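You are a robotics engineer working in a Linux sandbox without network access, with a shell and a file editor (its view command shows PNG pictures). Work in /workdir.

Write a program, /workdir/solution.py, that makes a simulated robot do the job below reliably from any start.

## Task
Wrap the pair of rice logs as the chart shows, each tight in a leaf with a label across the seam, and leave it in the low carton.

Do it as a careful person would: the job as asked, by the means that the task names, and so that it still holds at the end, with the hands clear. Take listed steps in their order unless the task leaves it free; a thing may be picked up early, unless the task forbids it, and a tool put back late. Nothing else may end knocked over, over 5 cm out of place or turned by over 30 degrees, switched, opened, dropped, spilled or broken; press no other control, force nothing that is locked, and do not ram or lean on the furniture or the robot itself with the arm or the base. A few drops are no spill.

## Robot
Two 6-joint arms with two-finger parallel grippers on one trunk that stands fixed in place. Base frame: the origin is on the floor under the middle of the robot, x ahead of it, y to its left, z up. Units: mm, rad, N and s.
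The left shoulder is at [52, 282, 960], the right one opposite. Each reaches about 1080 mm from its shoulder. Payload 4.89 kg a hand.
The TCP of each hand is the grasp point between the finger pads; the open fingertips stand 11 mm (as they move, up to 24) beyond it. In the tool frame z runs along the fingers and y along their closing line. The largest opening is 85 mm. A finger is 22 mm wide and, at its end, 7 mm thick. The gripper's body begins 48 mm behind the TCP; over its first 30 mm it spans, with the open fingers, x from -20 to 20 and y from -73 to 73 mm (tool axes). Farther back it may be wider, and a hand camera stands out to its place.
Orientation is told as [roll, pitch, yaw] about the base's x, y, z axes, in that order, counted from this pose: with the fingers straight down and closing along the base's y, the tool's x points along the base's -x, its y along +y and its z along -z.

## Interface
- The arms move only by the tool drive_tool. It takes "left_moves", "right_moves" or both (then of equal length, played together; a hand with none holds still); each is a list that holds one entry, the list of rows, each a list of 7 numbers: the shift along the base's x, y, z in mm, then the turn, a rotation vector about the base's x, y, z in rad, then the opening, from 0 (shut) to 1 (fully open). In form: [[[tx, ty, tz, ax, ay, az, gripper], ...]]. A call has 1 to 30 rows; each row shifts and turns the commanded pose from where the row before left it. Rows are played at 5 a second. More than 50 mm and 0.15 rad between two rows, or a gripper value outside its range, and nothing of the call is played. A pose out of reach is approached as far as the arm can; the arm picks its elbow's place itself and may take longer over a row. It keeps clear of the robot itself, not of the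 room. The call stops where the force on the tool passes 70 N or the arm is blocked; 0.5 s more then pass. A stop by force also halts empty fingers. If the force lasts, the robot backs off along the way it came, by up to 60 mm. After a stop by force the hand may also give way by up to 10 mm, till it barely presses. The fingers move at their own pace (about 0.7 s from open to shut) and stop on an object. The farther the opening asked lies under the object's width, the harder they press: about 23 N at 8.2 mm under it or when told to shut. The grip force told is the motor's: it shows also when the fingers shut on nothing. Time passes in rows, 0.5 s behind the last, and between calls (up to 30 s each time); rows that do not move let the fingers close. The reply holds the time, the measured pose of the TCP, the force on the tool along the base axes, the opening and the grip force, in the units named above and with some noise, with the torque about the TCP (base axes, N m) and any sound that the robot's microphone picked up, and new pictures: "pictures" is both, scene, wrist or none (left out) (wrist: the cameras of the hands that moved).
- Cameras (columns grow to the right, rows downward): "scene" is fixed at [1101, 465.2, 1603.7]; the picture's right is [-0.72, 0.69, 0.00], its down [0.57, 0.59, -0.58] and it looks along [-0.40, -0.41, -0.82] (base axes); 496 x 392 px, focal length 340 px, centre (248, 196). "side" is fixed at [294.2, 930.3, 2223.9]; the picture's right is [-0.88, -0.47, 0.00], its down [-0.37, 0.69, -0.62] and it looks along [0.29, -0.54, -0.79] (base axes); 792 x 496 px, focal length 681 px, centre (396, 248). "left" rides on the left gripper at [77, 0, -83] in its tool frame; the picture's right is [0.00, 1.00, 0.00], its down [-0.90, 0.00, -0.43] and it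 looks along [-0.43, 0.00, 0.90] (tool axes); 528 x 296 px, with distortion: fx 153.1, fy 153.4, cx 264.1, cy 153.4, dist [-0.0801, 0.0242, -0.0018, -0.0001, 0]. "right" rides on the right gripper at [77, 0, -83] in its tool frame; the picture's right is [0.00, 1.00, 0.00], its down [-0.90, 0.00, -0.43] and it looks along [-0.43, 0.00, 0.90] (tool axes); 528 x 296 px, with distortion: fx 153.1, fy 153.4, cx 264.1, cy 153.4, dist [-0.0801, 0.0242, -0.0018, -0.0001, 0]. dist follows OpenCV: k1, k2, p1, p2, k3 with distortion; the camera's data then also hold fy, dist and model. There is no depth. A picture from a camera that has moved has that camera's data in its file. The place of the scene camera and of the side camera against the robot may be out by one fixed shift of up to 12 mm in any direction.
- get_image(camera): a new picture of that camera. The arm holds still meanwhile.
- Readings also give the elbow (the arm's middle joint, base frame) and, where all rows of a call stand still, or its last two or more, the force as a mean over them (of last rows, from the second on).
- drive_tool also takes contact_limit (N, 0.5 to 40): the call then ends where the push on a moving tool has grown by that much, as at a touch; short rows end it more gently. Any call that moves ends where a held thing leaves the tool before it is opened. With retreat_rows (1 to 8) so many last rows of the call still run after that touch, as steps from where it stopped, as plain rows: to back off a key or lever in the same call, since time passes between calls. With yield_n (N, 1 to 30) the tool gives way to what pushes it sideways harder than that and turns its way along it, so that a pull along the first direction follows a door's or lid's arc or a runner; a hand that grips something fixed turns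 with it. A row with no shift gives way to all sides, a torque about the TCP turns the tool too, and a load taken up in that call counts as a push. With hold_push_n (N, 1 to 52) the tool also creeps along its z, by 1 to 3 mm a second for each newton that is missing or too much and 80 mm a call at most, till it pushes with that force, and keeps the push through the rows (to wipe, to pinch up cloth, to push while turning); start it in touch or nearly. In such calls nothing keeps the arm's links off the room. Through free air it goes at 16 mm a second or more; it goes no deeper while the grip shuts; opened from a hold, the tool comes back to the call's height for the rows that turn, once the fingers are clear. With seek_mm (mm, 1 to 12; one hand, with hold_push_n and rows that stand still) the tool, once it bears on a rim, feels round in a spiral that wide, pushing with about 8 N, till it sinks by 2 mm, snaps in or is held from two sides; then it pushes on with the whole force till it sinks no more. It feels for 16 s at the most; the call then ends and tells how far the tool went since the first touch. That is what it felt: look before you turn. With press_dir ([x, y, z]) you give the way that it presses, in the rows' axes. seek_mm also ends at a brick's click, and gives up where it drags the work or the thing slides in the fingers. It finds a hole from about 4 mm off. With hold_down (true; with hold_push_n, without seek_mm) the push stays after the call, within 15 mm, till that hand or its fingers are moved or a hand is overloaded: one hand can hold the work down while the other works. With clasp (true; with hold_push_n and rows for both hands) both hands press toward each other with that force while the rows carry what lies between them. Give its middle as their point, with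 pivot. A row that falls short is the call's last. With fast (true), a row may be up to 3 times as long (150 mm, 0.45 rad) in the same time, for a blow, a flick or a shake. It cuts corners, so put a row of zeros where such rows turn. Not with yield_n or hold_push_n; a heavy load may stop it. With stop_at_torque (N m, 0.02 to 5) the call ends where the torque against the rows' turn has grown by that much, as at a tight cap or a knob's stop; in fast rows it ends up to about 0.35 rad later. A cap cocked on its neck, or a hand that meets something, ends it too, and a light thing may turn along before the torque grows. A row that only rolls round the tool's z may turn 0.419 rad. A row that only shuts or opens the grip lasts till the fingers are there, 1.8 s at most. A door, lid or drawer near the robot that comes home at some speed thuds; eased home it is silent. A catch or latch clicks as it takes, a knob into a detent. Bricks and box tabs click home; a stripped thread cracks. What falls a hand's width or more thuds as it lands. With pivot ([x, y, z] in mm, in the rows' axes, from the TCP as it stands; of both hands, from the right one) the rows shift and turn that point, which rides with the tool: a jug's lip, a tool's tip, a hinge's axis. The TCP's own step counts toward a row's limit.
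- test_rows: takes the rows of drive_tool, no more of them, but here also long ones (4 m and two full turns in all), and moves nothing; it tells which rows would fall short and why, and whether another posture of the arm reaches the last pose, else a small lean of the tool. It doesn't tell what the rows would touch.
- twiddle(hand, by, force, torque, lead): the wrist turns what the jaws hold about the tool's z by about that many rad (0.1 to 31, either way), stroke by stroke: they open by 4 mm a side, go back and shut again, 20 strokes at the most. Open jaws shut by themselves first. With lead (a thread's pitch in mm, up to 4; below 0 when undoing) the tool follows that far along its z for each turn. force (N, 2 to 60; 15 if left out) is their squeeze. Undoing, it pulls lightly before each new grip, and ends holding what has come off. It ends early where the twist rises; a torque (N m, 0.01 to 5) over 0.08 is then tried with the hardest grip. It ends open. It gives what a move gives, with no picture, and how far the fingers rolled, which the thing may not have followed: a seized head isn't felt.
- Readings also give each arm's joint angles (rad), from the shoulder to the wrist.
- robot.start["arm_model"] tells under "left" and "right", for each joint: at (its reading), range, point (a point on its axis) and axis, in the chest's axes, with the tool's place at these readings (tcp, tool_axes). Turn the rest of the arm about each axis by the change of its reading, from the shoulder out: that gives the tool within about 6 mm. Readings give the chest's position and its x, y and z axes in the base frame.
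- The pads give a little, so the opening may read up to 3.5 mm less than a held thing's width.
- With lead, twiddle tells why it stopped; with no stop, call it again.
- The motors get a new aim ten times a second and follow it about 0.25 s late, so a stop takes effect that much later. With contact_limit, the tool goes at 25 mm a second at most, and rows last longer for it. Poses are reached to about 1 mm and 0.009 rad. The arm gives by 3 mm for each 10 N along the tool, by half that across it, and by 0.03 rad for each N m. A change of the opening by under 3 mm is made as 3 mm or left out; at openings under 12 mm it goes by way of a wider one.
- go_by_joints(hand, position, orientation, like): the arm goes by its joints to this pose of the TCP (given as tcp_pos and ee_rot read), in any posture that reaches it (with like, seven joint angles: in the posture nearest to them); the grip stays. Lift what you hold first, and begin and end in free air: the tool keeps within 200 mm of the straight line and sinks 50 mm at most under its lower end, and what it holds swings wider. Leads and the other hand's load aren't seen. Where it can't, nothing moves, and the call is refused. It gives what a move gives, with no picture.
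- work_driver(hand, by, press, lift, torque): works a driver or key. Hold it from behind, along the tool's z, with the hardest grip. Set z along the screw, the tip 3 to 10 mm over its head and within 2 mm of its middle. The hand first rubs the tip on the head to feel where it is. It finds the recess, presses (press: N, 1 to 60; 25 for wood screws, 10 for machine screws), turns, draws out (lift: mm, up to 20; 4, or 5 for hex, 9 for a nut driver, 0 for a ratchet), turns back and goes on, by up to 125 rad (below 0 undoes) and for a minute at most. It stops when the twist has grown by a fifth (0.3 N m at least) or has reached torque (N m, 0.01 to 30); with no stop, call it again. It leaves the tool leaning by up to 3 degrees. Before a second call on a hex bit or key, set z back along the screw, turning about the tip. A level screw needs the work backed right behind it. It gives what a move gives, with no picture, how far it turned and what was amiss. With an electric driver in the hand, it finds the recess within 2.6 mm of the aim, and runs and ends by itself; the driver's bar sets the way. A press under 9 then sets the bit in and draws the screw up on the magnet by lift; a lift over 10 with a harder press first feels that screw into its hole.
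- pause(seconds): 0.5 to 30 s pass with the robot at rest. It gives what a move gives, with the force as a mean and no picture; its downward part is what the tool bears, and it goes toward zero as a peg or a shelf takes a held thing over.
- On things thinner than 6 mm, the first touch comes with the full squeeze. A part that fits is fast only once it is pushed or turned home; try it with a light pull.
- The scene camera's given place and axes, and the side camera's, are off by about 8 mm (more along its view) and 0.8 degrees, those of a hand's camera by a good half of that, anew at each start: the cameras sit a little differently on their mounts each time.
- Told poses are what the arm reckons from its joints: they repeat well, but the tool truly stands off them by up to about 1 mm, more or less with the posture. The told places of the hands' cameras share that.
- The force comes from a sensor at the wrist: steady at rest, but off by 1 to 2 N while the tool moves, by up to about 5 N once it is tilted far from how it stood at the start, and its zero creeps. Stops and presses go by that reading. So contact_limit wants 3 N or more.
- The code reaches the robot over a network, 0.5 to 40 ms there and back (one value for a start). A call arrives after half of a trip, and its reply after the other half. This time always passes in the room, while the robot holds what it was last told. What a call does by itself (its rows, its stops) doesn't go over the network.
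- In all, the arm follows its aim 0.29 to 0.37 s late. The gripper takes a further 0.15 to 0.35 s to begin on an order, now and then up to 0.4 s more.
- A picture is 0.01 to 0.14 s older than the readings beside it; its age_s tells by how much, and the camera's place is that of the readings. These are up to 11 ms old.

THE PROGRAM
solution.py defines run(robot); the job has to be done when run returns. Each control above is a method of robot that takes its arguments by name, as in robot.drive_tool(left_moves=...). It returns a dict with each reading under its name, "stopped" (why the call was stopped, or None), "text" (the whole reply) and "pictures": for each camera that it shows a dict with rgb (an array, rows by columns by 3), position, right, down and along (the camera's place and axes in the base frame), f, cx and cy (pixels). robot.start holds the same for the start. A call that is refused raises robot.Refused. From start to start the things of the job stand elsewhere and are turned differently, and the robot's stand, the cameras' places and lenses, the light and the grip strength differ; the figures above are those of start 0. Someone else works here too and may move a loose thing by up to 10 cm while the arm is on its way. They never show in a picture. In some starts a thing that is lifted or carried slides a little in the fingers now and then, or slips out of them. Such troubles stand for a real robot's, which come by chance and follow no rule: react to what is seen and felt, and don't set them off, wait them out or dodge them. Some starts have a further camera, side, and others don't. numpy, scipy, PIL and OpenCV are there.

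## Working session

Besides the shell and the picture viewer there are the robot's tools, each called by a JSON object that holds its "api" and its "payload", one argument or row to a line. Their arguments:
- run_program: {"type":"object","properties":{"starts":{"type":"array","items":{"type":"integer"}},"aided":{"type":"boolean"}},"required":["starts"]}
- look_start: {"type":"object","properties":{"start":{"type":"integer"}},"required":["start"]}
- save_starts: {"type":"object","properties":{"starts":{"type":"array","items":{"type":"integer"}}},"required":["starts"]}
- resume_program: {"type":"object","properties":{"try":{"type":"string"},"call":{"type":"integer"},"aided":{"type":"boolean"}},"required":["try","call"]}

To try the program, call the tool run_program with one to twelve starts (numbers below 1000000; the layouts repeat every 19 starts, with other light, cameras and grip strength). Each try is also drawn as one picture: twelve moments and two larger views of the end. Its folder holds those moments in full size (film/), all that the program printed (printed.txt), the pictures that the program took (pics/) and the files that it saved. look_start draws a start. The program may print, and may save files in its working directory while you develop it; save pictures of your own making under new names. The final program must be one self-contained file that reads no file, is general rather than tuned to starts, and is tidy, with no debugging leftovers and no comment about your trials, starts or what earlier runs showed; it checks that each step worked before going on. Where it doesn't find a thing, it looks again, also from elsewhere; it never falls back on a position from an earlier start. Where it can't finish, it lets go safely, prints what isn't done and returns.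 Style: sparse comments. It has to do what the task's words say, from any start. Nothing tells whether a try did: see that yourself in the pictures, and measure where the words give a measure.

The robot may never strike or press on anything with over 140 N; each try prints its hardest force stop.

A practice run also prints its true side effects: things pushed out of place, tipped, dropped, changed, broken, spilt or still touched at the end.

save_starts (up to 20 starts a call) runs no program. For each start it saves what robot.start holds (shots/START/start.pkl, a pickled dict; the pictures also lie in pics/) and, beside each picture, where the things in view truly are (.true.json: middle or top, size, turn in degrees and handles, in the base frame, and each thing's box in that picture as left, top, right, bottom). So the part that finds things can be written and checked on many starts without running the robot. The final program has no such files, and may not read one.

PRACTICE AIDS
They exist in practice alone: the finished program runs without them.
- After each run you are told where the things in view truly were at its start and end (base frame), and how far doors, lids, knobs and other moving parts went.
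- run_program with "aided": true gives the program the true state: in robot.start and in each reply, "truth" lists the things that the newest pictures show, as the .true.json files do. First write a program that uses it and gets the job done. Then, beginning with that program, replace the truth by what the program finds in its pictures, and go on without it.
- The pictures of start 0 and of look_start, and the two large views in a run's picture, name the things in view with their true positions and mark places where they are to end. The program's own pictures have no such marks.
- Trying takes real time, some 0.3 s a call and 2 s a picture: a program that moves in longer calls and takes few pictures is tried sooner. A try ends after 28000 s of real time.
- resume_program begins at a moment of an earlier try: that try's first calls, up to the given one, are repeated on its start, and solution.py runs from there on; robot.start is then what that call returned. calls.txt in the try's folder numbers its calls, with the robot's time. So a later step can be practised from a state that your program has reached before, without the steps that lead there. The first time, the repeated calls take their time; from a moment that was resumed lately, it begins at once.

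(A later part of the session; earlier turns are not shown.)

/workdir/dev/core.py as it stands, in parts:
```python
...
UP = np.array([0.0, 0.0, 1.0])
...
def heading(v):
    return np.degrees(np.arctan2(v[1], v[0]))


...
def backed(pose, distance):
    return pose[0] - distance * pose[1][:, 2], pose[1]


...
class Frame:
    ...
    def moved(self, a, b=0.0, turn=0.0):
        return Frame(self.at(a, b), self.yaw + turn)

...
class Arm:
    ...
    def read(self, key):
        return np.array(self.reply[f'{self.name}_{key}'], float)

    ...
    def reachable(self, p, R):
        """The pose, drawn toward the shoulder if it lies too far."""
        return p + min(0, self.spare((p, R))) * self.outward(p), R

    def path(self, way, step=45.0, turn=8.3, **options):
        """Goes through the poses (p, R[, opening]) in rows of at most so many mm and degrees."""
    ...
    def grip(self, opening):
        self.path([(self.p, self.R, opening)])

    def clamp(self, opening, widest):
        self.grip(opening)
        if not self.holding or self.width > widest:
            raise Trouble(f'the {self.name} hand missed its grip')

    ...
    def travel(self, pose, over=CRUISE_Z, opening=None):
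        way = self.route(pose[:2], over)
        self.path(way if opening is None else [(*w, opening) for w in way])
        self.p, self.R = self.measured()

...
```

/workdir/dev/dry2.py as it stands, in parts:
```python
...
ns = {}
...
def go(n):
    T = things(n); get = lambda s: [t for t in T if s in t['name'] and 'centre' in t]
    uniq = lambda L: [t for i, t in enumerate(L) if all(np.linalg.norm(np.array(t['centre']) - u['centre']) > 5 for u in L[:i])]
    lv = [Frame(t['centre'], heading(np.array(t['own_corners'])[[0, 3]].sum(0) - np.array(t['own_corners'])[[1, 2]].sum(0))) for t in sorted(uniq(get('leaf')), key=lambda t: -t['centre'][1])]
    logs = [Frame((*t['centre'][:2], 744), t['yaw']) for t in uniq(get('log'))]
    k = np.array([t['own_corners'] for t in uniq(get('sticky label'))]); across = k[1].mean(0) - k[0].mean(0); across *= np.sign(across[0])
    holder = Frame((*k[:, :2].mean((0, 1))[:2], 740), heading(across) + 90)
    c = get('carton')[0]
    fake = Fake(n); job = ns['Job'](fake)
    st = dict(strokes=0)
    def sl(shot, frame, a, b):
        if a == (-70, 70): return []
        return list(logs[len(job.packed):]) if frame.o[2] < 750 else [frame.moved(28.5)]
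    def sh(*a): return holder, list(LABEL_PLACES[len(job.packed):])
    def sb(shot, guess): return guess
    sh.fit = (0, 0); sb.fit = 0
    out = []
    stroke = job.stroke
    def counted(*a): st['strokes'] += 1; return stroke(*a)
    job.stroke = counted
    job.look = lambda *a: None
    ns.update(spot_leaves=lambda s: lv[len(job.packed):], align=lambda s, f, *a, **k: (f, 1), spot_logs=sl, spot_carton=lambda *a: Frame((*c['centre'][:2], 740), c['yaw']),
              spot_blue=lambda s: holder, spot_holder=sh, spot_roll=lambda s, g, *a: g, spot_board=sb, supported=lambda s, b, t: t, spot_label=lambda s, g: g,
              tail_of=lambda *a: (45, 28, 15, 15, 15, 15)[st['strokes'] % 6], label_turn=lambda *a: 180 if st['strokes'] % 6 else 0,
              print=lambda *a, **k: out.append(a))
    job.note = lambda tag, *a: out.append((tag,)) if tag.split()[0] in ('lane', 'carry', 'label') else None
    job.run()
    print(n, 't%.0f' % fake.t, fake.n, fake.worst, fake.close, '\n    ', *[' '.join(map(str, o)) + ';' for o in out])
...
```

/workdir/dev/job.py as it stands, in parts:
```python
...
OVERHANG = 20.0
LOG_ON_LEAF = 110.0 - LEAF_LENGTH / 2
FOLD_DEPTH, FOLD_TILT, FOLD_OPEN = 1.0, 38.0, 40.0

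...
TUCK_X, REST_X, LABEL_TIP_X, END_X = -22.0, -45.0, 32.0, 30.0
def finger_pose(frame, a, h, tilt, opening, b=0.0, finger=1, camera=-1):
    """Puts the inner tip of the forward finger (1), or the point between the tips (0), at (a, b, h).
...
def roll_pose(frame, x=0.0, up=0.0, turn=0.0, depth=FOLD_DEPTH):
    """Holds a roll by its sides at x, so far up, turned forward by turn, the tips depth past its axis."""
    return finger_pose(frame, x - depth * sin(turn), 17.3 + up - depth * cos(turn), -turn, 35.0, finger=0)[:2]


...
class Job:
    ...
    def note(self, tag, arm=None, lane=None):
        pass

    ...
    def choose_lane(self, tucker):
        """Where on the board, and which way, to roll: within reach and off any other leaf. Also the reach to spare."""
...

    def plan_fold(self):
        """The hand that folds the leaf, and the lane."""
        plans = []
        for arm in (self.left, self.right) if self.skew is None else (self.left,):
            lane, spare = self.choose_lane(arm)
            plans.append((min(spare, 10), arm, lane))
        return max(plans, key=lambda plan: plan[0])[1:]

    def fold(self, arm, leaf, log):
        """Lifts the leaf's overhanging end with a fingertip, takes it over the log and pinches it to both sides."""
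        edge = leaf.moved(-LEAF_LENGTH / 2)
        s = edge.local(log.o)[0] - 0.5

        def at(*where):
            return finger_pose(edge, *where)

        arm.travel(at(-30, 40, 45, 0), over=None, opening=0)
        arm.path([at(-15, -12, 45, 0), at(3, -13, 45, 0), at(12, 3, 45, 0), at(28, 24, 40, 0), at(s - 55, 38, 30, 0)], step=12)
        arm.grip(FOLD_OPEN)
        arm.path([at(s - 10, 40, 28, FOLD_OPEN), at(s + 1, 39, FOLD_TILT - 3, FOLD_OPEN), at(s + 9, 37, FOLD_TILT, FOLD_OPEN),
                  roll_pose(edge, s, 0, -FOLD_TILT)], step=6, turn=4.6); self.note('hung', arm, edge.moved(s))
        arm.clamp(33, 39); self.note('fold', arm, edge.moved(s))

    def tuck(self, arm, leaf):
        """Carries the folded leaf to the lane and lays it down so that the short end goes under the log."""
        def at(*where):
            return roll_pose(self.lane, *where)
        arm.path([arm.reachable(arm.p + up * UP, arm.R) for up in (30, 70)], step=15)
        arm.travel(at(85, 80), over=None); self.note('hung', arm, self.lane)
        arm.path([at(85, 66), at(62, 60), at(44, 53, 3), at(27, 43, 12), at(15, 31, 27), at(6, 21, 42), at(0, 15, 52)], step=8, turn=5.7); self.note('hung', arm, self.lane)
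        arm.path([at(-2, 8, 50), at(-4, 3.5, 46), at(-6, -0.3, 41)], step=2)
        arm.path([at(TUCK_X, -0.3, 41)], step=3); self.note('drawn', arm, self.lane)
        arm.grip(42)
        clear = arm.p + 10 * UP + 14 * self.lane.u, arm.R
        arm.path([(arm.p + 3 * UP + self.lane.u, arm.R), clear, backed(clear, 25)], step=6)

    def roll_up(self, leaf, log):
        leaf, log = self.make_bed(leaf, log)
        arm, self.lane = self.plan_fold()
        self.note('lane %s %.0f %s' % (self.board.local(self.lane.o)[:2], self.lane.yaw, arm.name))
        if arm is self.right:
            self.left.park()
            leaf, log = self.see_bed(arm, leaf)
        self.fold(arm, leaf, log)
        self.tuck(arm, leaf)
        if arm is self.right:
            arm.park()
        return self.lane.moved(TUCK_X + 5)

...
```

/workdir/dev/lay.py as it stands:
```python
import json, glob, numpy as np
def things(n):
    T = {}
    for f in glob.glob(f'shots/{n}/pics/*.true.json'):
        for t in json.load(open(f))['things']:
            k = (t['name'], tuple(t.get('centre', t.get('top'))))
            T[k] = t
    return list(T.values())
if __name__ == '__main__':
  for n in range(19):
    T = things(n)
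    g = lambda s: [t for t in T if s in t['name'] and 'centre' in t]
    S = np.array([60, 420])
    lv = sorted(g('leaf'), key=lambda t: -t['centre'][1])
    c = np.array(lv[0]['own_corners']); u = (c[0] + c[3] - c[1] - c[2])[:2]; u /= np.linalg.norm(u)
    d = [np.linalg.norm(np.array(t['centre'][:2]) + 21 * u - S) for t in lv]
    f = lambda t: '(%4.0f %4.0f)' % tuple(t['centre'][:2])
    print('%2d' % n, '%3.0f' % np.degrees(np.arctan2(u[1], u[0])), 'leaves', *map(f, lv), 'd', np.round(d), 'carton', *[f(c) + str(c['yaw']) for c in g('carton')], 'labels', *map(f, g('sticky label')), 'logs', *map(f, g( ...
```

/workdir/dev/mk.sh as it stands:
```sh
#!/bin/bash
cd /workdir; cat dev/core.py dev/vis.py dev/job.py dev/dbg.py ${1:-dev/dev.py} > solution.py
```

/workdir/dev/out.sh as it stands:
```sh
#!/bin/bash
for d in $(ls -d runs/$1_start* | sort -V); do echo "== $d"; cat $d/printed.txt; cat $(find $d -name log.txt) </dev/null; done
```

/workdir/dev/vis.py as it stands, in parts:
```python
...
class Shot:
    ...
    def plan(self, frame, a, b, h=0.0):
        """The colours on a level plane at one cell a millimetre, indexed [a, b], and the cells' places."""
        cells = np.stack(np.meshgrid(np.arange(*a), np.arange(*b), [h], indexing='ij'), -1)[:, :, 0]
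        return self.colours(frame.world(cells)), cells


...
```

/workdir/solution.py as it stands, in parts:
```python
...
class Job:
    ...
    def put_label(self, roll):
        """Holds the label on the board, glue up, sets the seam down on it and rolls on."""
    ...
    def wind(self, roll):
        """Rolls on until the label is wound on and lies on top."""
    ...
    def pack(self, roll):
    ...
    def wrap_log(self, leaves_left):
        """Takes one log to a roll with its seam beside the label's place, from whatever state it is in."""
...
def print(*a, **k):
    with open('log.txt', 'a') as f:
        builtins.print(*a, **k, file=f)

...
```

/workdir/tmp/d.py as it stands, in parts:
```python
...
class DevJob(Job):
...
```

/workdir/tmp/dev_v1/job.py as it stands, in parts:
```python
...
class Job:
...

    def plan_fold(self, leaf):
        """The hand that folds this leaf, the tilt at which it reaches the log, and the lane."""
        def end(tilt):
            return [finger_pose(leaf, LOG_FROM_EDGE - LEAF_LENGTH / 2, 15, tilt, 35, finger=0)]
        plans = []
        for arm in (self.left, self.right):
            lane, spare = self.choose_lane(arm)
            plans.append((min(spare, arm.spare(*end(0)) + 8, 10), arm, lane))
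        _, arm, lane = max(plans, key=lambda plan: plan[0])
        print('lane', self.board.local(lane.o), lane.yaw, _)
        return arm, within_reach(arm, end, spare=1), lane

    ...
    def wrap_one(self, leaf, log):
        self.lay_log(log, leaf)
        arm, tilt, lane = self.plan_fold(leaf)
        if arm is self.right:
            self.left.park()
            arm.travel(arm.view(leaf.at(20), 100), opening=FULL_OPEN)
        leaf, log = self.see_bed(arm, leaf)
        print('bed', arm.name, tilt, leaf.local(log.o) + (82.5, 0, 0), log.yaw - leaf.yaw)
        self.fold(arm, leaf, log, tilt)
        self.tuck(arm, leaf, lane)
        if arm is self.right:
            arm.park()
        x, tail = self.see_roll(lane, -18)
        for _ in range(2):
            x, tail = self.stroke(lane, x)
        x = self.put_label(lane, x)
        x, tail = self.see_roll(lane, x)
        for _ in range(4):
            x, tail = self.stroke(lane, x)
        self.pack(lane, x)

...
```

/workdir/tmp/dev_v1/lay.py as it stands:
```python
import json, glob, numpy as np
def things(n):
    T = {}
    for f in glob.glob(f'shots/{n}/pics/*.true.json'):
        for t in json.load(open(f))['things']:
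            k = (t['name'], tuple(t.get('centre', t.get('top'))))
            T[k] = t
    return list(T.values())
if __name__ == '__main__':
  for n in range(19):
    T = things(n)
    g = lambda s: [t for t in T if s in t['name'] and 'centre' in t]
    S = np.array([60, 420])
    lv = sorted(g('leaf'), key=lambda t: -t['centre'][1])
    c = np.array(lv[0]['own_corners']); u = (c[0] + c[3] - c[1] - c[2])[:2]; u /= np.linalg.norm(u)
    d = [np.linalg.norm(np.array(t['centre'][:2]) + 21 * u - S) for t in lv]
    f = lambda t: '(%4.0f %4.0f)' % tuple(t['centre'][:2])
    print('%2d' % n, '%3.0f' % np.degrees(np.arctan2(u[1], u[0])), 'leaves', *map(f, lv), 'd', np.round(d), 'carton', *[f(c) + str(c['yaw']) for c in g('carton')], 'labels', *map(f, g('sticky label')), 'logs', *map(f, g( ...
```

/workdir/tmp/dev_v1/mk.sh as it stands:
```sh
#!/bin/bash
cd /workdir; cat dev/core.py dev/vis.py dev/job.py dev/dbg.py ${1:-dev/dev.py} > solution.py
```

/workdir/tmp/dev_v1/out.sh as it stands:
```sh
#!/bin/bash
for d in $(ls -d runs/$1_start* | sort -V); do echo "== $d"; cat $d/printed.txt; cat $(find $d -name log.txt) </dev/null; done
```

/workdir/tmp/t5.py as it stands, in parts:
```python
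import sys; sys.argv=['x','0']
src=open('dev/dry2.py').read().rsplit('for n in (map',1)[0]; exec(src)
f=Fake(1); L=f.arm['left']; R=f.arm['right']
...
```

{"api": "run_program", "payload": {
  "starts": [0],
  "aided": true
}}

```text
start 0: the program ran to its end; ended at 97 s after 49 calls; force stops 0; side effects: none; picture: runs/025_start0/film.png
truly, at the start (base frame, mm): low carton top [732.0, -216.0, 744.0], turned -65.0 degrees; long banana leaf middle [794.0, 118.0, 765.0], its own corners [[879.0, 146.0, 765.0], [714.0, 159.0, 765.0], [709.0, 89.0, 765.0], [874.0, 77.0, 765.0]], 100% lying open; long banana leaf middle [785.0, -2.0, 765.0], its own corners [[870.0, 27.0, 765.0], [705.0, 39.0, 765.0], [700.0, -30.0, 765.0], [865.0, -43.0, 765.0]], 100% lying open; sticky rice log middle [785.0, 368.0, 760.0], turned 2.0 degrees; sticky rice log middle [855.0, 371.0, 760.0], turned 2.0 degrees; sticky label middle [892.0, -253.0, 834.0], its own corners [[871.0, -263.0, 858.0], [896.0, -276.0, 858.0], [913.0, -243.0, 809.0], [888.0, -230.0, 809.0]], 73% lying open; sticky label middle [941.0, -277.0, 834.0], its own corners [[920.0, -288.0, 858.0], [945.0, -300.0, 858.0], [961.0, -267.0, 809.0], [936.0, -254.0, 809.0]], 70% lying open; small blue tray middle [820.0, 370.0, 745.0], turned -88.0 degrees; wrapping board middle [817.0, 56.0, 752.0], turned -94.0 degrees; low carton middle [732.0, -216.0, 760.0], turned -65.0 degrees; wrapping chart middle [1075.0, 243.0, 873.0], turned -90.0 degrees
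truly, at the end (base frame, mm): low carton top [732.0, -216.0, 744.0], turned -65.0 degrees; long banana leaf middle [799.0, 116.0, 768.0], its own corners [[881.0, 147.0, 765.0], [720.0, 153.0, 760.0], [720.0, 83.0, 761.0], [877.0, 77.0, 765.0]], 100% lying open; long banana leaf middle [785.0, -2.0, 765.0], its own corners [[870.0, 27.0, 765.0], [705.0, 39.0, 765.0], [700.0, -30.0, 765.0], [865.0, -43.0, 765.0]], 100% lying open; sticky rice log middle [825.0, 116.0, 782.0], turned -3.0 degrees; sticky rice log middle [855.0, 371.0, 760.0], turned 2.0 degrees; sticky label middle [892.0, -253.0, 834.0], its own corners [[871.0, -263.0, 858.0], [896.0, -276.0, 858.0], [913.0, -243.0, 809.0], [888.0, -230.0, 809.0]], 73% lying open; sticky label middle [941.0, -277.0, 834.0], its own corners [[920.0, -288.0, 858.0], [945.0, -300.0, 858.0], [961.0, -267.0, 809.0], [936.0, -254.0, 809.0]], 70% lying open; wrapping board middle [817.0, 56.0, 752.0], turned -94.0 degrees; small blue tray middle [820.0, 370.0, 745.0], turned -88.0 degrees; low carton middle [732.0, -216.0, 760.0], turned -65.0 degrees; wrapping chart middle [1075.0, 243.0, 873.0], turned -90.0 degrees; label holder middle [947.0, -204.0, 791.0], turned -27.0 degrees
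```

```bash
cd /workdir; dev/out.sh 025 | sed 's/ label(.*//; s/^hung t[0-9]* //' | cut -c1-170
```

```text
== runs/025_start0
s 112 far 38 mode 0
Fz-1 w60.4 g0 | in(35/35 h40 b0) out(53/53 h0 b0) top 40 log(0 1 h17) box 33
Fz-1 w40.3 g0 | in(45/44 h26 b-1) out(53/53 h0 b0) top 35 log(0 1 h17) box 33
Fz0 w39.6 g1 | in(32/28 h1 b-1) out(53/53 h0 b0) top 37 log(0 1 h17) box 34
stays folded
Fz0 w85.1 g0 | in(41/41 h50 b1) out(53/53 h0 b0) top 51 log(0 1 h17) box 33
s 112 far 38 mode 1
Fz-1 w61.1 g0 | in(41/39 h54 b-0) out(54/53 h0 b0) top 54 log(1 1 h17) box 33
Fz-1 w41.9 g0 | in(48/46 h32 b-2) out(56/55 h0 b0) top 36 log(2 1 h17) box 33
Fz0 w39.3 g0 | in(35/33 h1 b-2) out(56/56 h0 b0) top 35 log(2 1 h17) box 34
stays folded
Fz-1 w85.1 g0 | in(41/40 h58 b-1) out(56/56 h0 b0) top 58 log(1 1 h17) box 33
```

```bash
cd /workdir; python3 - <<'EOF'
p='dev/job.py'; s=open(p).read()
old=s[s.index("        def at(*where):\n            return finger_pose(edge, *where)"):s.index("    def roll_up(self, leaf, log):")]
new='''        def at(*where):
            return finger_pose(edge, *where)

        def tips(front, rear):
            gap = np.subtract(front, rear)
            return at(s + front[0], front[1], heading(gap), np.hypot(*gap))

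        arm.travel(at(-30, 40, 45, 0), over=None, opening=0)
        arm.path([at(-15, -12, 45, 0), at(3, -13, 45, 0), at(12, 3, 48, 0), at(34, 9, 48, 0), at(48, 24, 42, 0),
                  at(s - 50, 36, 32, 0)], step=10)
        arm.path([tips(*pair) for pair in FOLD[:3]], step=8)
        arm.path([tips(*pair) for pair in FOLD[3:5]], step=6, turn=4.6)
        arm.path([tips(*pair) for pair in FOLD[5:8]], step=3, turn=4.6); self.note('hung', arm, edge.moved(s))
        arm.path([tips(*pair) for pair in FOLD[8:]], step=4, turn=4.6)
        arm.clamp(33, 39); self.note('fold', arm, edge.moved(s))

    def tuck(self, arm, leaf):
        """Carries the folded leaf to the lane and lays it down so that the short end goes under the log."""
        def at(*where):
            return roll_pose(self.lane, *where)
        arm.path([arm.reachable(arm.p + 10 * leaf.u + up * UP, arm.R) for up in (30, 70)], step=15)
        arm.travel(at(85, 80), over=None); self.note('hung', arm, self.lane)
        arm.path([at(85, 68), at(62, 61), at(44, 54, 3), at(27, 43, 12), at(15, 31, 27), at(6, 21, 42), at(0, 15, 52)],
                 step=8, turn=5.7); self.note('hung', arm, self.lane)
        arm.path([at(-2, 8, 50), at(-4, 3.5, 45), at(-6, -0.3, 37)], step=2)
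        arm.path([at(TUCK_X, -0.3, 37)], step=3); self.note('drawn', arm, self.lane)
        arm.grip(42)
        clear = arm.p + 10 * UP + 14 * self.lane.u, arm.R
        arm.path([(arm.p + 3 * UP + self.lane.u, arm.R), clear, backed(clear, 25)], step=6)

'''
s=s.replace(old,new)
s=s.replace("FOLD_DEPTH, FOLD_TILT, FOLD_OPEN = 1.0, 38.0, 40.0","""FOLD_DEPTH = 2.8

# The front and rear fingertips' way over the log, ahead of its axis and above the board.
FOLD = [((-46, 40), (-62, 30)), ((-40, 42), (-78, 20)), ((-32, 42), (-88, 12)), ((-10, 42), (-64, 8.5)), ((2, 41), (-48, 7)),
        ((6, 40), (-35, 7)), ((9, 38), (-24, 7)), ((13, 34), (-18.5, 7)), ((17, 28), (-18.5, 8.5)), ((19.5, 21), (-19, 11)),
        ((19.5, 14.2), (-19.5, 14.2))]""")
s=s.replace("LOG_ON_LEAF = 110.0","LOG_ON_LEAF = 116.0")
old=s[s.index("    def plan_fold(self):"):s.index("    def fold(self, arm, leaf, log):")]
new='''    def plan_fold(self, leaf):
        """The hand that folds this leaf, and the lane."""
        plans = []
        for arm in (self.left, self.right) if self.skew is None else (self.left,):
            lane, spare = self.choose_lane(arm)
            plans.append((min(spare, arm.spare(roll_pose(leaf, LOG_ON_LEAF)), 10), arm, lane))
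        self.note('spare %s' % [(round(p[0]), p[1].name) for p in plans])
        return max(plans, key=lambda plan: plan[0])[1:]

'''
s=s.replace(old,new).replace("self.plan_fold()","self.plan_fold(leaf)")
open(p,'w').write(s)
p='dev/dry2.py'; s=open(p).read()
s=s.replace("frame.moved(28.5)","frame.moved(ns['LOG_ON_LEAF'])").replace("('lane', 'carry', 'label')","('spare',)")
open(p,'w').write(s)
EOF
python3 dev/dry2.py 2>&1 | paste - - | sed "s/(141.*make_roll'\])//" | cut -c1-200
```

```text
0 t389 233 (14, 'right', ['feel', 'carry', 'pack'])  	     spare [(10, 'left'), (-28, 'right')]; spare [(10, 'left'), (10, 'right')];
1 t405 237 (-8, 'right', ['fold', 'roll_up', 'wrap_log'])  	     spare [(-18, 'left'), (-9, 'right')]; spare [(-68, 'left'), (1, 'right')];
2 t397 234 (0, 'right', ['travel', 'put_label', 'make_roll'])  	     spare [(10, 'left'), (-9, 'right')]; spare [(-23, 'left'), (10, 'right')];
3 t381 229 (0, 'left', ['travel', 'find', 'take_stock'])  	     spare [(10, 'left'), (-109, 'right')]; spare [(10, 'left'), (-49, 'right')];
4 t398 236 (1, 'right', ['travel', 'put_label', 'make_roll'])  	     spare [(10, 'left'), (5, 'right')]; spare [(-2, 'left'), (10, 'right')];
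5 t402 237 (9, 'left', ['lay_log', 'make_bed', 'roll_up'])  	     spare [(10, 'left'), (-35, 'right')]; spare [(-13, 'left'), (10, 'right')];
6 t401 234 (0, 'right', ['fetch_label', 'put_label', 'make_roll'])  	     spare [(10, 'left'), (-17, 'right')]; spare [(1, 'left'), (10, 'right')];
7 t393 235 (0, 'right', ['travel', 'find', 'carry'])  	     spare [(10, 'left'), (-80, 'right')]; spare [(10, 'left'), (-19, 'right')];
8 t394 233 (0, 'left', ['tuck', 'roll_up', 'wrap_log'])  	     spare [(10, 'left'), (-21, 'right')]; spare [(10, 'left'), (10, 'right')];
9 t381 228 (11, 'right', ['put_label', 'make_roll', 'run'])  	     spare [(10, 'left'), (-156, 'right')]; spare [(10, 'left'), (-95, 'right')];
10 t378 228 (0, 'left', ['travel', 'find', 'pack'])  	     spare [(10, 'left'), (-138, 'right')]; spare [(10, 'left'), (-80, 'right')];
11 t392 233 (0, 'right', ['fetch_label', 'put_label', 'make_roll'])  	     spare [(10, 'left'), (-81, 'right')]; spare [(10, 'left'), (-21, 'right')];
12 t404 236 (5, 'left', ['travel', 'park', 'roll_up'])  	     spare [(10, 'left'), (-10, 'right')]; spare [(-5, 'left'), (10, 'right')];
13 t403 236 (0, 'right', ['fetch_label', 'put_label', 'make_roll'])  	     spare [(10, 'left'), (10, 'right')]; spare [(3, 'left'), (10, 'right')];
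14 t390 232 (0, 'left', ['tuck', 'roll_up', 'wrap_log'])  	     spare [(10, 'left'), (-15, 'right')]; spare [(10, 'left'), (10, 'right')];
15 t382 230 (2, 'right', ['put_label', 'make_roll', 'run'])  	     spare [(10, 'left'), (-149, 'right')]; spare [(10, 'left'), (-89, 'right')];
16 t402 236 (2, 'right', ['tuck', 'roll_up', 'wrap_log'])  	     spare [(10, 'left'), (-22, 'right')]; spare [(-23, 'left'), (10, 'right')];
17 t394 234 (0, 'right', ['fetch_label', 'put_label', 'make_roll'])  	     spare [(10, 'left'), (-44, 'right')]; spare [(10, 'left'), (10, 'right')];
18 t388 231 (10, 'left', ['tuck', 'roll_up', 'wrap_log'])  	     spare [(10, 'left'), (-28, 'right')]; spare [(10, 'left'), (10, 'right')];
```

```bash
cd /workdir; cat > dev/e22.py <<'EOF'
_make = DevJob.make_roll
def make_roll(self, n):
    global LOG_ON_LEAF
    k = int(round(self.robot.start['left_tcp_pos'][0])) % 2
    LOG_ON_LEAF = (114, 122)[(n + k) % 2] - 82.5
    print('S', LOG_ON_LEAF + 82.5)
    self.labelled = False
    self.pack(self.wind(self.put_label(self.wrap_log(n))))
DevJob.make_roll = make_roll
EOF
cat dev/dev.py dev/e22.py > tmp/d.py; dev/mk.sh tmp/d.py;  python3 -c "import ast;ast.parse(open('solution.py').read())"
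```

```text
(no output)
```

{"api": "run_program", "payload": {
  "starts": [211,216,224,228],
  "aided": true
}}

```text
start 211: the program ran to its end; ended at 106 s after 65 calls; force stops 0; side effects: none; picture: runs/026_start211/film.png
truly, at the start (base frame, mm): low carton top [735.0, -309.0, 744.0], turned -106.0 degrees; long banana leaf middle [815.0, 48.0, 765.0], its own corners [[898.0, 83.0, 765.0], [733.0, 82.0, 765.0], [733.0, 13.0, 765.0], [898.0, 13.0, 765.0]], 100% lying open; long banana leaf middle [816.0, -72.0, 765.0], its own corners [[898.0, -37.0, 765.0], [733.0, -37.0, 765.0], [733.0, -107.0, 765.0], [898.0, -107.0, 765.0]], 100% lying open; sticky rice log middle [812.0, 266.0, 760.0], turned -18.0 degrees; sticky rice log middle [878.0, 244.0, 760.0], turned -18.0 degrees; sticky label middle [990.0, -290.0, 834.0], its own corners [[974.0, -307.0, 858.0], [1002.0, -309.0, 858.0], [1005.0, -272.0, 809.0], [977.0, -270.0, 809.0]], 71% lying open; sticky label middle [1044.0, -293.0, 834.0], its own corners [[1028.0, -311.0, 858.0], [1056.0, -313.0, 858.0], [1059.0, -276.0, 809.0], [1031.0, -274.0, 809.0]], 71% lying open; small blue tray middle [845.0, 255.0, 745.0], turned -108.0 degrees; low carton middle [735.0, -309.0, 760.0], turned -106.0 degrees; wrapping board middle [843.0, -12.0, 752.0], turned -90.0 degrees
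truly, at the end (base frame, mm): low carton top [735.0, -309.0, 744.0], turned -106.0 degrees; long banana leaf middle [839.0, 115.0, 761.0], its own corners [[848.0, 27.0, 765.0], [893.0, 165.0, 746.0], [826.0, 186.0, 744.0], [781.0, 49.0, 766.0]], 95% lying open; long banana leaf middle [816.0, -72.0, 765.0], its own corners [[898.0, -37.0, 765.0], [733.0, -37.0, 765.0], [733.0, -107.0, 765.0], [898.0, -107.0, 765.0]], 100% lying open; sticky rice log middle [819.0, 71.0, 782.0], turned -111.0 degrees; sticky rice log middle [878.0, 244.0, 760.0], turned -18.0 degrees; sticky label middle [990.0, -290.0, 834.0], its own corners [[974.0, -307.0, 858.0], [1002.0, -309.0, 858.0], [1005.0, -272.0, 809.0], [977.0, -270.0, 809.0]], 71% lying open; sticky label middle [1044.0, -293.0, 834.0], its own corners [[1028.0, -311.0, 858.0], [1056.0, -313.0, 858.0], [1059.0, -276.0, 809.0], [1031.0, -274.0, 809.0]], 71% lying open; wrapping board middle [843.0, -12.0, 752.0], turned -90.0 degrees; small blue tray middle [845.0, 255.0, 745.0], turned -108.0 degrees; low carton middle [735.0, -309.0, 760.0], turned -106.0 degrees; wrapping chart middle [1076.0, 225.0, 873.0], turned -92.0 degrees; label holder middle [1021.0, -223.0, 791.0], turned -4.0 degrees

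start 216: the program ran to its end; ended at 468 s after 291 calls; force stops 0; side effects: none; picture: runs/026_start216/film.png
truly, at the start (base frame, mm): low carton top [764.0, -217.0, 744.0], turned -103.0 degrees; long banana leaf middle [805.0, 191.0, 765.0], its own corners [[892.0, 215.0, 765.0], [728.0, 237.0, 765.0], [719.0, 167.0, 765.0], [883.0, 146.0, 765.0]], 100% lying open; long banana leaf middle [790.0, 72.0, 765.0], its own corners [[876.0, 96.0, 765.0], [713.0, 118.0, 765.0], [703.0, 48.0, 765.0], [867.0, 27.0, 765.0]], 100% lying open; sticky rice log middle [735.0, 380.0, 760.0], turned 18.0 degrees; sticky rice log middle [802.0, 402.0, 760.0], turned 18.0 degrees; sticky label middle [891.0, -197.0, 834.0], its own corners [[868.0, -202.0, 858.0], [888.0, -221.0, 858.0], [913.0, -193.0, 809.0], [893.0, -174.0, 809.0]], 71% lying open; sticky label middle [931.0, -234.0, 834.0], its own corners [[908.0, -238.0, 858.0], [928.0, -257.0, 858.0], [953.0, -229.0, 809.0], [933.0, -211.0, 809.0]], 73% lying open; low carton middle [764.0, -217.0, 760.0], turned -103.0 degrees; label holder middle [957.0, -165.0, 791.0], turned -42.0 degrees; small blue tray middle [769.0, 391.0, 745.0], turned -72.0 degrees; wrapping board middle [825.0, 128.0, 752.0], turned -97.0 degrees
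truly, at the end (base frame, mm): low carton top [764.0, -217.0, 744.0], turned -103.0 degrees; long banana leaf middle [758.0, -245.0, 765.0], its own corners [[794.0, -251.0, 782.0], [787.0, -265.0, 753.0], [719.0, -251.0, 753.0], [726.0, -236.0, 783.0]], 26% lying open; long banana leaf middle [769.0, -193.0, 762.0], its own corners [[805.0, -203.0, 781.0], [800.0, -204.0, 745.0], [732.0, -190.0, 745.0], [739.0, -184.0, 781.0]], 27% lying open; sticky rice log middle [759.0, -242.0, 761.0], turned 73.0 degrees; sticky rice log middle [770.0, -189.0, 761.0], turned -103.0 degrees; sticky label middle [759.0, -243.0, 772.0], its own corners [[777.0, -227.0, 762.0], [750.0, -221.0, 762.0], [741.0, -257.0, 759.0], [768.0, -263.0, 759.0]], 71% lying open; sticky label middle [770.0, -190.0, 772.0], its own corners [[788.0, -174.0, 760.0], [760.0, -168.0, 761.0], [751.0, -205.0, 760.0], [778.0, -211.0, 759.0]], 73% lying open; small blue tray middle [769.0, 391.0, 745.0], turned -72.0 degrees; low carton middle [764.0, -217.0, 760.0], turned -103.0 degrees; wrapping board middle [825.0, 128.0, 752.0], turned -97.0 degrees

start 224: the program ran to its end; ended at 195 s after 118 calls; force stops 0; side effects: wr label is still touched; picture: runs/026_start224/film.png
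truly, at the start (base frame, mm): low carton top [761.0, -61.0, 744.0], turned -87.0 degrees; long banana leaf middle [809.0, 287.0, 765.0], its own corners [[889.0, 327.0, 765.0], [724.0, 318.0, 765.0], [728.0, 248.0, 765.0], [893.0, 257.0, 765.0]], 100% lying open; long banana leaf middle [815.0, 167.0, 765.0], its own corners [[895.0, 207.0, 765.0], [731.0, 198.0, 765.0], [734.0, 128.0, 765.0], [899.0, 137.0, 765.0]], 100% lying open; sticky rice log middle [750.0, 493.0, 760.0], turned 2.0 degrees; sticky rice log middle [820.0, 495.0, 760.0], turned 2.0 degrees; sticky label middle [886.0, -100.0, 834.0], its own corners [[863.0, -108.0, 858.0], [886.0, -124.0, 858.0], [908.0, -93.0, 809.0], [885.0, -77.0, 809.0]], 73% lying open; sticky label middle [930.0, -131.0, 834.0], its own corners [[908.0, -138.0, 858.0], [931.0, -154.0, 858.0], [952.0, -124.0, 809.0], [929.0, -108.0, 809.0]], 73% lying open; small blue tray middle [785.0, 494.0, 745.0], turned -88.0 degrees; wrapping board middle [839.0, 229.0, 752.0], turned -87.0 degrees; low carton middle [761.0, -61.0, 760.0], turned -87.0 degrees; wrapping chart middle [1110.0, 363.0, 873.0], turned -101.0 degrees
truly, at the end (base frame, mm): low carton top [761.0, -61.0, 744.0], turned -87.0 degrees; long banana leaf middle [811.0, 284.0, 792.0], its own corners [[822.0, 246.0, 855.0], [874.0, 326.0, 768.0], [811.0, 356.0, 768.0], [759.0, 268.0, 841.0]], 61% lying open; long banana leaf middle [815.0, 167.0, 765.0], its own corners [[895.0, 207.0, 765.0], [731.0, 198.0, 765.0], [734.0, 128.0, 765.0], [899.0, 137.0, 765.0]], 100% lying open; sticky rice log middle [816.0, 292.0, 783.0], turned 64.0 degrees; sticky rice log middle [820.0, 495.0, 760.0], turned 2.0 degrees; sticky label middle [785.0, 257.0,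 858.0], its own corners [[788.0, 241.0, 887.0], [765.0, 256.0, 885.0], [778.0, 265.0, 827.0], [804.0, 256.0, 831.0]], 36% lying open; sticky label middle [930.0, -131.0, 834.0], its own corners [[908.0, -138.0, 858.0], [931.0, -154.0, 858.0], [952.0, -124.0, 809.0], [929.0, -108.0, 809.0]], 73% lying open; wrapping board middle [839.0, 229.0, 752.0], turned -87.0 degrees; small blue tray middle [785.0, 494.0, 745.0], turned -88.0 degrees; wrapping chart middle [1110.0, 363.0, 873.0], turned -101.0 degrees; low carton middle [761.0, -61.0, 760.0], turned -87.0 degrees; label holder middle [947.0, -59.0, 791.0], turned -35.0 degrees

start 228: the program ran to its end; ended at 283 s after 163 calls; force stops 0; side effects: none; picture: runs/026_start228/film.png
truly, at the start (base frame, mm): low carton top [732.0, -216.0, 744.0], turned -65.0 degrees; long banana leaf middle [794.0, 118.0, 765.0], its own corners [[879.0, 146.0, 765.0], [714.0, 159.0, 765.0], [709.0, 89.0, 765.0], [874.0, 77.0, 765.0]], 100% lying open; long banana leaf middle [785.0, -2.0, 765.0], its own corners [[870.0, 27.0, 765.0], [705.0, 39.0, 765.0], [700.0, -30.0, 765.0], [865.0, -43.0, 765.0]], 100% lying open; sticky rice log middle [785.0, 368.0, 760.0], turned 2.0 degrees; sticky rice log middle [855.0, 371.0, 760.0], turned 2.0 degrees; sticky label middle [892.0, -253.0, 834.0], its own corners [[871.0, -263.0, 858.0], [896.0, -276.0, 858.0], [913.0, -243.0, 809.0], [888.0, -230.0, 809.0]], 73% lying open; sticky label middle [941.0, -277.0, 834.0], its own corners [[920.0, -288.0, 858.0], [945.0, -300.0, 858.0], [961.0, -267.0, 809.0], [936.0, -254.0, 809.0]], 70% lying open; small blue tray middle [820.0, 370.0, 745.0], turned -88.0 degrees; low carton middle [732.0, -216.0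, 760.0], turned -65.0 degrees; wrapping board middle [817.0, 56.0, 752.0], turned -94.0 degrees
truly, at the end (base frame, mm): low carton top [732.0, -216.0, 744.0], turned -65.0 degrees; long banana leaf middle [748.0, -281.0, 862.0], its own corners [[767.0, -252.0, 885.0], [784.0, -275.0, 862.0], [728.0, -316.0, 857.0], [712.0, -293.0, 875.0]], 27% lying open; long banana leaf middle [785.0, -2.0, 765.0], its own corners [[870.0, 27.0, 765.0], [705.0, 39.0, 765.0], [700.0, -31.0, 765.0], [865.0, -43.0, 765.0]], 100% lying open; sticky rice log middle [748.0, -279.0, 857.0], turned 159.0 degrees; sticky rice log middle [855.0, 371.0, 760.0], turned 2.0 degrees; sticky label middle [740.0, -271.0, 863.0], its own corners [[756.0, -264.0, 840.0], [734.0, -281.0, 837.0], [733.0, -289.0, 885.0], [756.0, -273.0, 888.0]], 43% lying open; sticky label middle [941.0, -277.0, 834.0], its own corners [[920.0, -288.0, 858.0], [945.0, -300.0, 858.0], [961.0, -267.0, 809.0], [936.0, -254.0, 809.0]], 70% lying open; low carton middle [732.0, -216.0, 760.0], turned -65.0 degrees; label holder middle [947.0, -204.0, 791.0], turned -27.0 degrees; small blue tray middle [820.0, 370.0, 745.0], turned -88.0 degrees; wrapping board middle [817.0, 56.0, 752.0], turned -94.0 degrees
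```

```bash
cd /workdir; dev/out.sh 026 | sed 's/^hung t[0-9]* //' | egrep -v "^(cal|board|bed fit|log t|spare|take|  )" | cut -c1-190
```

```text
== runs/026_start211
S 114.0
bed [32.   2.5] 2.1
lane [-28.  68.] -112 left
Fz-1 w41.0 g0 | in(41/42 h18 b-0) out(51/51 h0 b-0) top 38 log(-0 -1 h17) box 33
fold t85 Fz-0 w34.9 g13 | in(36/36 h1 b-1) out(51/52 h0 b-0) top 35 log(-0 -1 h17) box 34
Fz-1 w34.9 g13 | in(104/110 h71 b-3) out(53/58 h18 b3) top 116 log(85 -1 h98) box 33
Fz1 w36.0 g18 | in(1/8 h0 b-2) out(20/26 h0 b8) top 51 log(-0 -1 h32) box 47
drawn t100 Fz3 w35.6 g17 | in(-11/-7 h0 b-3) out(15/21 h0 b6) top 37 log(-22 -1 h18) box 45
, line 1134, in wrap_log
<run_path>.Trouble: the leaf has come open

== runs/026_start216
S 122.0
bed [39.2  1.6] 0.2
lane [-8. 68.] -97 left
Fz2 w39.2 g0 | in(21/22 h23 b0) out(44/44 h0 b1) top 50 log(-1 0 h17) box 34
fold t86 Fz0 w34.8 g10 | in(18/19 h1 b0) out(44/44 h0 b1) top 46 log(0 0 h17) box 34
Fz-0 w34.8 g10 | in(102/105 h81 b-0) out(65/67 h24 b3) top 126 log(85 1 h98) box 33
Fz-0 w36.0 g14 | in(-1/1 h7 b-0) out(20/21 h0 b3) top 59 log(1 1 h33) box 48
drawn t100 Fz1 w35.6 g13 | in(-23/-20 h0 b-0) out(12/12 h0 b3) top 47 log(-22 2 h18) box 46
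roll [-19.4   3.3] yaw -1.8 tail 26 turn 180 fit 1.00 0.96 | in(-23/-21 h1 b-1) out(11/13 h0 b3) top 39 log(-17 1 h17) box 47
roll [-43.9  -2.7] yaw -0.3 tail 18 turn 180 fit 1.00 0.84 | in(-60/-61 h5 b-4) out(-28/-27 h0 b-1) top 36 log(-44 -2 h18) box 35
label skew 0 t128 Fz1 w1.2 g32
roll [-43.5  -3.3] yaw -0.6 tail 19 turn 180 fit 1.00 0.85 | in(-60/-61 h5 b-4) out(-28/-27 h0 b-1) top 36 log(-44 -2 h18) box 35 label(38/38 h11 b-1)(-22/-22 h0 b-1)
laid (array([-20.4,  -1.9]), np.float64(-0.3)) fit 1.00 1.00 | in(-60/-61 h5 b-4) out(-28/-27 h0 b-1) top 36 log(-44 -2 h18) box 35 label(38/38 h11 b-1)(-22/-22 h0 b-1)
Fz-1 w36.8 g18 | in(-19/-20 h40 b-4) out(11/10 h18 b0) top 73 log(-7 -2 h53) box 39 label(38/38 h11 b-1)(-22/-22 h0 b-1)
landed t154 Fz2 w36.8 g18 | in(-27/-28 h4 b-4) out(8/7 h2 b-0) top 38 log(-16 -2 h19) box 39 label(36/37 h10 b-1)(-24/-24 h0 b-2)
Fz1 w36.0 g15 | in(-28/-29 h9 b-3) out(5/5 h0 b-0) top 39 log(-12 -1 h18) box 34 label(35/35 h0 b-1)(-27/-27 h0 b-1)
Fz3 w35.6 g14 | in(-17/-18 h22 b-3) out(5/4 h0 b-0) top 38 log(-0 -1 h19) box 46 label(34/35 h0 b-1)(-23/-23 h14 b-1)
roll [-9.8 -3.1] yaw 0.3 tail 16 turn 180 fit 1.00 0.74 | in(-28/-29 h8 b-3) out(5/4 h0 b-0) top 37 log(-11 -1 h18) box 35 label(34/35 h4 b-1)(-27/-27 h0 b-1)
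roll [2.9 2.7] yaw -0.8 tail 17 turn 180 fit 1.00 0.99 | in(-15/-16 h24 b0) out(5/5 h0 b3) top 37 log(2 3 h19) box 45 label(35/34 h0 b2)(-20/-19 h18 b2)
roll [16.  -0.6] yaw 0.2 tail 17 turn -147 fit 1.00 0.78 | in(5/3 h34 b-3) out(1/2 h1 b0) top 37 log(15 0 h18) box 45 label(32/33 h0 b0)(1/0 h31 b-1)
roll [29.1  0.9] yaw 0.1 tail 18 turn -99 fit 0.77 0.73 | in(32/31 h36 b-1) out(7/8 h14 b1) top 38 log(29 1 h18) box 35 label(32/33 h0 b1)(26/26 h37 b0)
roll [29.6  0.6] yaw 1.5 tail 19 turn -45 fit 0.77 0.78 | in(44/46 h28 b-1) out(11/13 h30 b1) top 36 log(29 1 h17) box 47 label(18/19 h2 b1)(42/41 h32 b0)
roll [32.7 -0.1] yaw -0.6 tail 18 turn 0 fit 0.77 0.60 | in(48/50 h9 b-2) out(34/33 h38 b1) top 39 log(31 0 h17) box 33 label(13/12 h18 b0)(50/49 h14 b-1)
carry right 21
aim [ 1.6 -0.2  0. ] 0.85
packed [-0.9  0.4  0. ] 0 | in(16/17 h9 b-3) out(1/1 h38 b1) top 39 log(-0 -1 h17) box 34 label(-19/-19 h18 b-0)(18/18 h15 b-1)
S 114.0
bed [32.4  2. ] 1.2
lane [-36.  12.] -103 left
Fz2 w38.8 g0 | in(28/30 h19 b2) out(51/51 h0 b1) top 44 log(-0 1 h17) box 34
fold t304 Fz0 w34.8 g10 | in(30/30 h1 b1) out(51/51 h0 b1) top 39 log(1 1 h17) box 33
Fz-0 w34.8 g10 | in(103/105 h75 b0) out(62/63 h18 b4) top 118 log(85 2 h98) box 33
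Fz0 w36.0 g15 | in(-7/-4 h2 b-0) out(21/22 h0 b3) top 55 log(1 1 h32) box 46
drawn t318 Fz4 w35.6 g12 | in(-26/-26 h1 b-1) out(19/20 h0 b3) top 42 log(-20 1 h18) box 45
roll [-14.4   0.4] yaw -1.1 tail 35 turn 180 fit 1.00 0.96 | in(-26/-26 h2 b-1) out(20/20 h0 b3) top 36 log(-15 1 h18) box 47
roll [-41.9  -0.3] yaw 0.2 tail 17 turn 180 fit 1.00 0.81 | in(-63/-64 h14 b-1) out(-24/-22 h0 b3) top 36 log(-43 1 h18) box 33
label skew 0 t349 Fz2 w1.2 g32
roll [-42.3   0.1] yaw -1.4 tail 18 turn 180 fit 1.00 1.00 | in(-63/-64 h14 b-1) out(-24/-22 h0 b3) top 36 log(-43 1 h18) box 33 label(37/38 h11 b-3)(-22/-22 h0 b-3)
laid (array([-21.2,  -2.7]), np.float64(-0.4)) fit 1.00 1.00 | in(-63/-64 h14 b-1) out(-24/-22 h0 b3) top 36 log(-43 1 h18) box 33 label(37/38 h11 b-3)(-22/-22 h0 b-3)
Fz-1 w36.8 g17 | in(-24/-25 h46 b-4) out(1/2 h8 b-0) top 72 log(-7 -3 h54) box 38 label(37/38 h10 b-3)(-23/-22 h0 b-3)
landed t374 Fz0 w36.8 g17 | in(-36/-36 h11 b-5) out(5/7 h2 b0) top 37 log(-18 -3 h18) box 37 label(37/38 h10 b-3)(-22/-22 h0 b-3)
Fz1 w37.2 g19 | in(-31/-32 h18 b-5) out(4/6 h2 b1) top 37 log(-12 -2 h18) box 37 label(39/40 h0 b-3)(-22/-22 h3 b-3)
Fz2 w36.0 g15 | in(-15/-17 h30 b-4) out(3/6 h0 b1) top 37 log(-1 -3 h18) box 46 label(37/38 h0 b-3)(-19/-19 h12 b-3)
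roll [ 1.9 -3.2] yaw -0.4 tail 18 turn 180 fit 1.00 0.98 | in(-12/-14 h29 b-5) out(3/6 h0 b1) top 36 log(2 -3 h17) box 47 label(38/38 h0 b-3)(-19/-19 h12 b-3)
roll [16.9  0.2] yaw -0.9 tail 17 turn 180 fit 1.00 0.90 | in(18/15 h38 b-2) out(2/4 h3 b3) top 38 log(16 0 h18) box 35 label(37/36 h0 b0)(-1/-0 h30 b-0)
roll [28.3 -0.3] yaw -0.6 tail 16 turn -108 fit 0.77 0.71 | in(42/39 h30 b-2) out(8/8 h14 b3) top 37 log(28 -0 h17) box 46 label(34/33 h0 b-1)(23/24 h36 b-1)
roll [31.8  1.3] yaw -2.1 tail 17 turn -48 fit 0.77 0.80 | in(51/48 h15 b-2) out(18/16 h32 b4) top 36 log(32 1 h17) box 34 label(21/21 h2 b1)(43/44 h32 b-0)
roll [33.3 -0.5] yaw -0.8 tail 18 turn 0 fit 0.77 0.56 | in(40/41 h1 b-4) out(38/33 h37 b2) top 37 log(32 -1 h17) box 46 label(10/11 h18 b-1)(51/52 h16 b-2)
carry right 1
aim [-0.2  0.5  0. ] 0.76
packed [ 0.3 -0.1  0. ] 0 | in(7/9 h1 b-3) out(5/1 h37 b2) top 37 in(70/71 h9 b-2) out(54/55 h38 b1) top 39 log(-1 -1 h17) box 46 log(53 -0 h17) box 34 label(-19/-19 h16 b-1)(19/19 h16 b-2) 
DONE
== runs/026_start224
S 114.0
bed [29.4  1.4] 0.2
lane [-28.  68.] -88 left
Fz2 w41.2 g0 | in(36/36 h22 b-0) out(54/54 h0 b-0) top 41 log(-0 -2 h17) box 34
fold t86 Fz0 w35.3 g9 | in(35/34 h1 b-0) out(54/54 h0 b-0) top 35 log(1 -2 h17) box 34
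Fz-1 w34.9 g9 | in(106/111 h74 b-1) out(54/58 h15 b2) top 115 log(85 -1 h97) box 34
Fz-0 w35.9 g12 | in(-7/1 h1 b-1) out(22/25 h0 b2) top 53 log(1 -2 h33) box 47
drawn t100 Fz3 w35.7 g10 | in(-28/-27 h2 b-2) out(21/22 h0 b1) top 38 log(-20 -1 h18) box 45
roll [-16.6  -1. ] yaw 0.1 tail 36 turn 180 fit 1.00 0.90 | in(-28/-26 h2 b-2) out(21/22 h0 b1) top 36 log(-16 -2 h18) box 47
roll [-42.9   0.2] yaw -0.2 tail 15 turn 180 fit 1.00 0.71 | in(-61/-62 h18 b-2) out(-24/-22 h0 b3) top 36 log(-43 -1 h18) box 34
label skew 0 t131 Fz2 w1.3 g41
roll [-42.5  -0.1] yaw -0.0 tail 14 turn 180 fit 1.00 0.79 | in(-61/-62 h18 b-2) out(-24/-22 h0 b3) top 36 log(-43 -1 h18) box 34 label(37/37 h12 b-2)(-23/-23 h0 b-2)
laid (array([-22.6,  -2. ]), np.float64(-1.5)) fit 1.00 1.00 | in(-61/-62 h18 b-2) out(-24/-22 h0 b3) top 36 log(-43 -1 h18) box 34 label(37/37 h12 b-2)(-23/-23 h0 b-2)
Fz-1 w36.8 g16 | in(-26/-28 h49 b-3) out(-1/-4 h6 b1) top 72 log(-9 -3 h53) box 39 label(37/37 h12 b-2)(-23/-23 h0 b-2)
landed t158 Fz2 w36.8 g16 | in(-37/-39 h14 b-3) out(4/4 h1 b1) top 37 log(-20 -2 h18) box 39 label(37/37 h12 b-2)(-22/-22 h0 b-2)
Fz2 w36.8 g16 | in(-31/-34 h21 b-3) out(4/4 h0 b2) top 37 log(-14 -2 h18) box 37 label(39/38 h0 b-2)(-23/-23 h2 b-2)
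Fz3 w36.3 g14 | in(-13/-17 h32 b-2) out(4/3 h0 b2) top 37 log(-2 -3 h19) box 46 label(37/37 h0 b-2)(-20/-20 h11 b-2)
roll [-8.5 -0.3] yaw -1.3 tail 16 turn 180 fit 1.00 0.83 | in(-21/-24 h30 b-3) out(4/3 h0 b2) top 38 log(-7 -3 h20) box 45 label(37/37 h0 b-2)(-22/-22 h8 b-2)
 in make_roll
<run_path>.Trouble: the leaf has come open

== runs/026_start228
S 122.0
bed [39.   1.6] 1.1
lane [-36.  68.] -94 left
Fz2 w42.1 g0 | in(20/21 h25 b0) out(43/43 h0 b1) top 49 log(-2 -1 h17) box 34
fold t86 Fz-0 w34.7 g8 | in(16/18 h2 b1) out(43/43 h0 b0) top 46 log(-1 -1 h17) box 34
Fz-0 w34.7 g7 | in(102/104 h82 b-2) out(64/66 h24 b0) top 127 log(86 -1 h97) box 33
Fz-1 w36.1 g12 | in(0/2 h8 b-1) out(22/20 h0 b1) top 60 log(2 -0 h33) box 47
drawn t102 Fz3 w35.6 g11 | in(-21/-16 h1 b-3) out(12/13 h0 b2) top 47 log(-21 -1 h18) box 45
roll [-20.3   3.2] yaw -1.9 tail 25 turn 180 fit 1.00 0.98 | in(-21/-17 h1 b-3) out(12/13 h0 b2) top 40 log(-16 -1 h17) box 47
roll [-46.4  -1.4] yaw -1.1 tail 21 turn 180 fit 1.00 1.00 | in(-63/-61 h5 b-5) out(-29/-28 h0 b-1) top 37 log(-43 -3 h17) box 33
roll [-49.6   1.1] yaw -0.7 tail 20 turn 180 fit 1.00 1.00 | in(-68/-70 h21 b-3) out(-44/-43 h0 b1) top 38 log(-46 -1 h18) box 47
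label skew 0 t151 Fz-2 w1.2 g24
roll [-49.7   0.8] yaw -1.0 tail 22 turn 180 fit 1.00 1.00 | in(-68/-70 h21 b-3) out(-44/-43 h0 b1) top 38 log(-46 -1 h18) box 47 label(38/38 h12 b-2)(-22/-22 h0 b-3)
laid (array([-21.3,  -1.8]), np.float64(-0.3)) fit 1.00 1.00 | in(-68/-70 h21 b-3) out(-44/-43 h0 b1) top 38 log(-46 -1 h18) box 47 label(38/38 h12 b-2)(-22/-22 h0 b-3)
Fz-1 w37.3 g14 | in(-27/-26 h52 b-6) out(-5/-3 h21 b-2) top 73 log(-7 -4 h52) box 45 label(38/38 h12 b-2)(-22/-22 h0 b-2)
landed t177 Fz2 w37.3 g15 | in(-37/-36 h18 b-5) out(-8/-6 h0 b-2) top 39 log(-16 -3 h18) box 45 label(38/38 h12 b-2)(-22/-22 h0 b-2)
Fz1 w37.3 g14 | in(-29/-29 h24 b-5) out(-10/-9 h0 b-2) top 40 log(-11 -3 h18) box 46 label(29/30 h22 b-2)(-25/-25 h0 b-2)
Fz2 w36.1 g11 | in(-8/-12 h35 b-5) out(-13/-14 h1 b-1) top 41 log(-0 -3 h18) box 40 label(33/33 h6 b-2)(-22/-21 h14 b-2)
roll [-2.6 -0.9] yaw -1.0 tail 22 turn 180 fit 1.00 0.96 | in(-8/-11 h33 b-5) out(-14/-13 h0 b-1) top 36 log(3 -3 h17) box 35 label(34/33 h6 b-2)(-24/-23 h12 b-2)
roll [13.1  0.2] yaw -1.5 tail 15 turn 180 fit 1.00 0.76 | in(22/18 h36 b-3) out(-9/-10 h18 b0) top 39 log(12 -1 h17) box 46 label(26/26 h0 b-1)(-9/-9 h26 b-1)
roll [18.9  0.6] yaw 2.4 tail 16 turn -141 fit 1.00 0.58 | in(31/27 h31 b-4) out(-3/-3 h23 b0) top 38 log(17 -1 h17) box 46 label(28/28 h0 b-1)(-2/-1 h30 b-0)
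roll [35.3  1.1] yaw -1.7 tail 19 turn -84 fit 0.77 0.83 | in(53/53 h18 b-5) out(29/27 h40 b-1) top 40 log(34 -3 h18) box 36 label(26/26 h1 b-1)(35/35 h42 b-2)
roll [33.9 -0.6] yaw 0.4 tail 18 turn 0 fit 0.77 0.65 | in(43/44 h2 b-5) out(44/43 h38 b-2) top 39 log(32 -3 h17) box 47 label(13/13 h14 b-2)(50/51 h34 b-3)
carry right 0
aim [-0.3  0.6  0. ] 0.68
.wind(self.put_label(self.wrap_log(n))))
<run_path>.Trouble: the packed roll is not in sight
```

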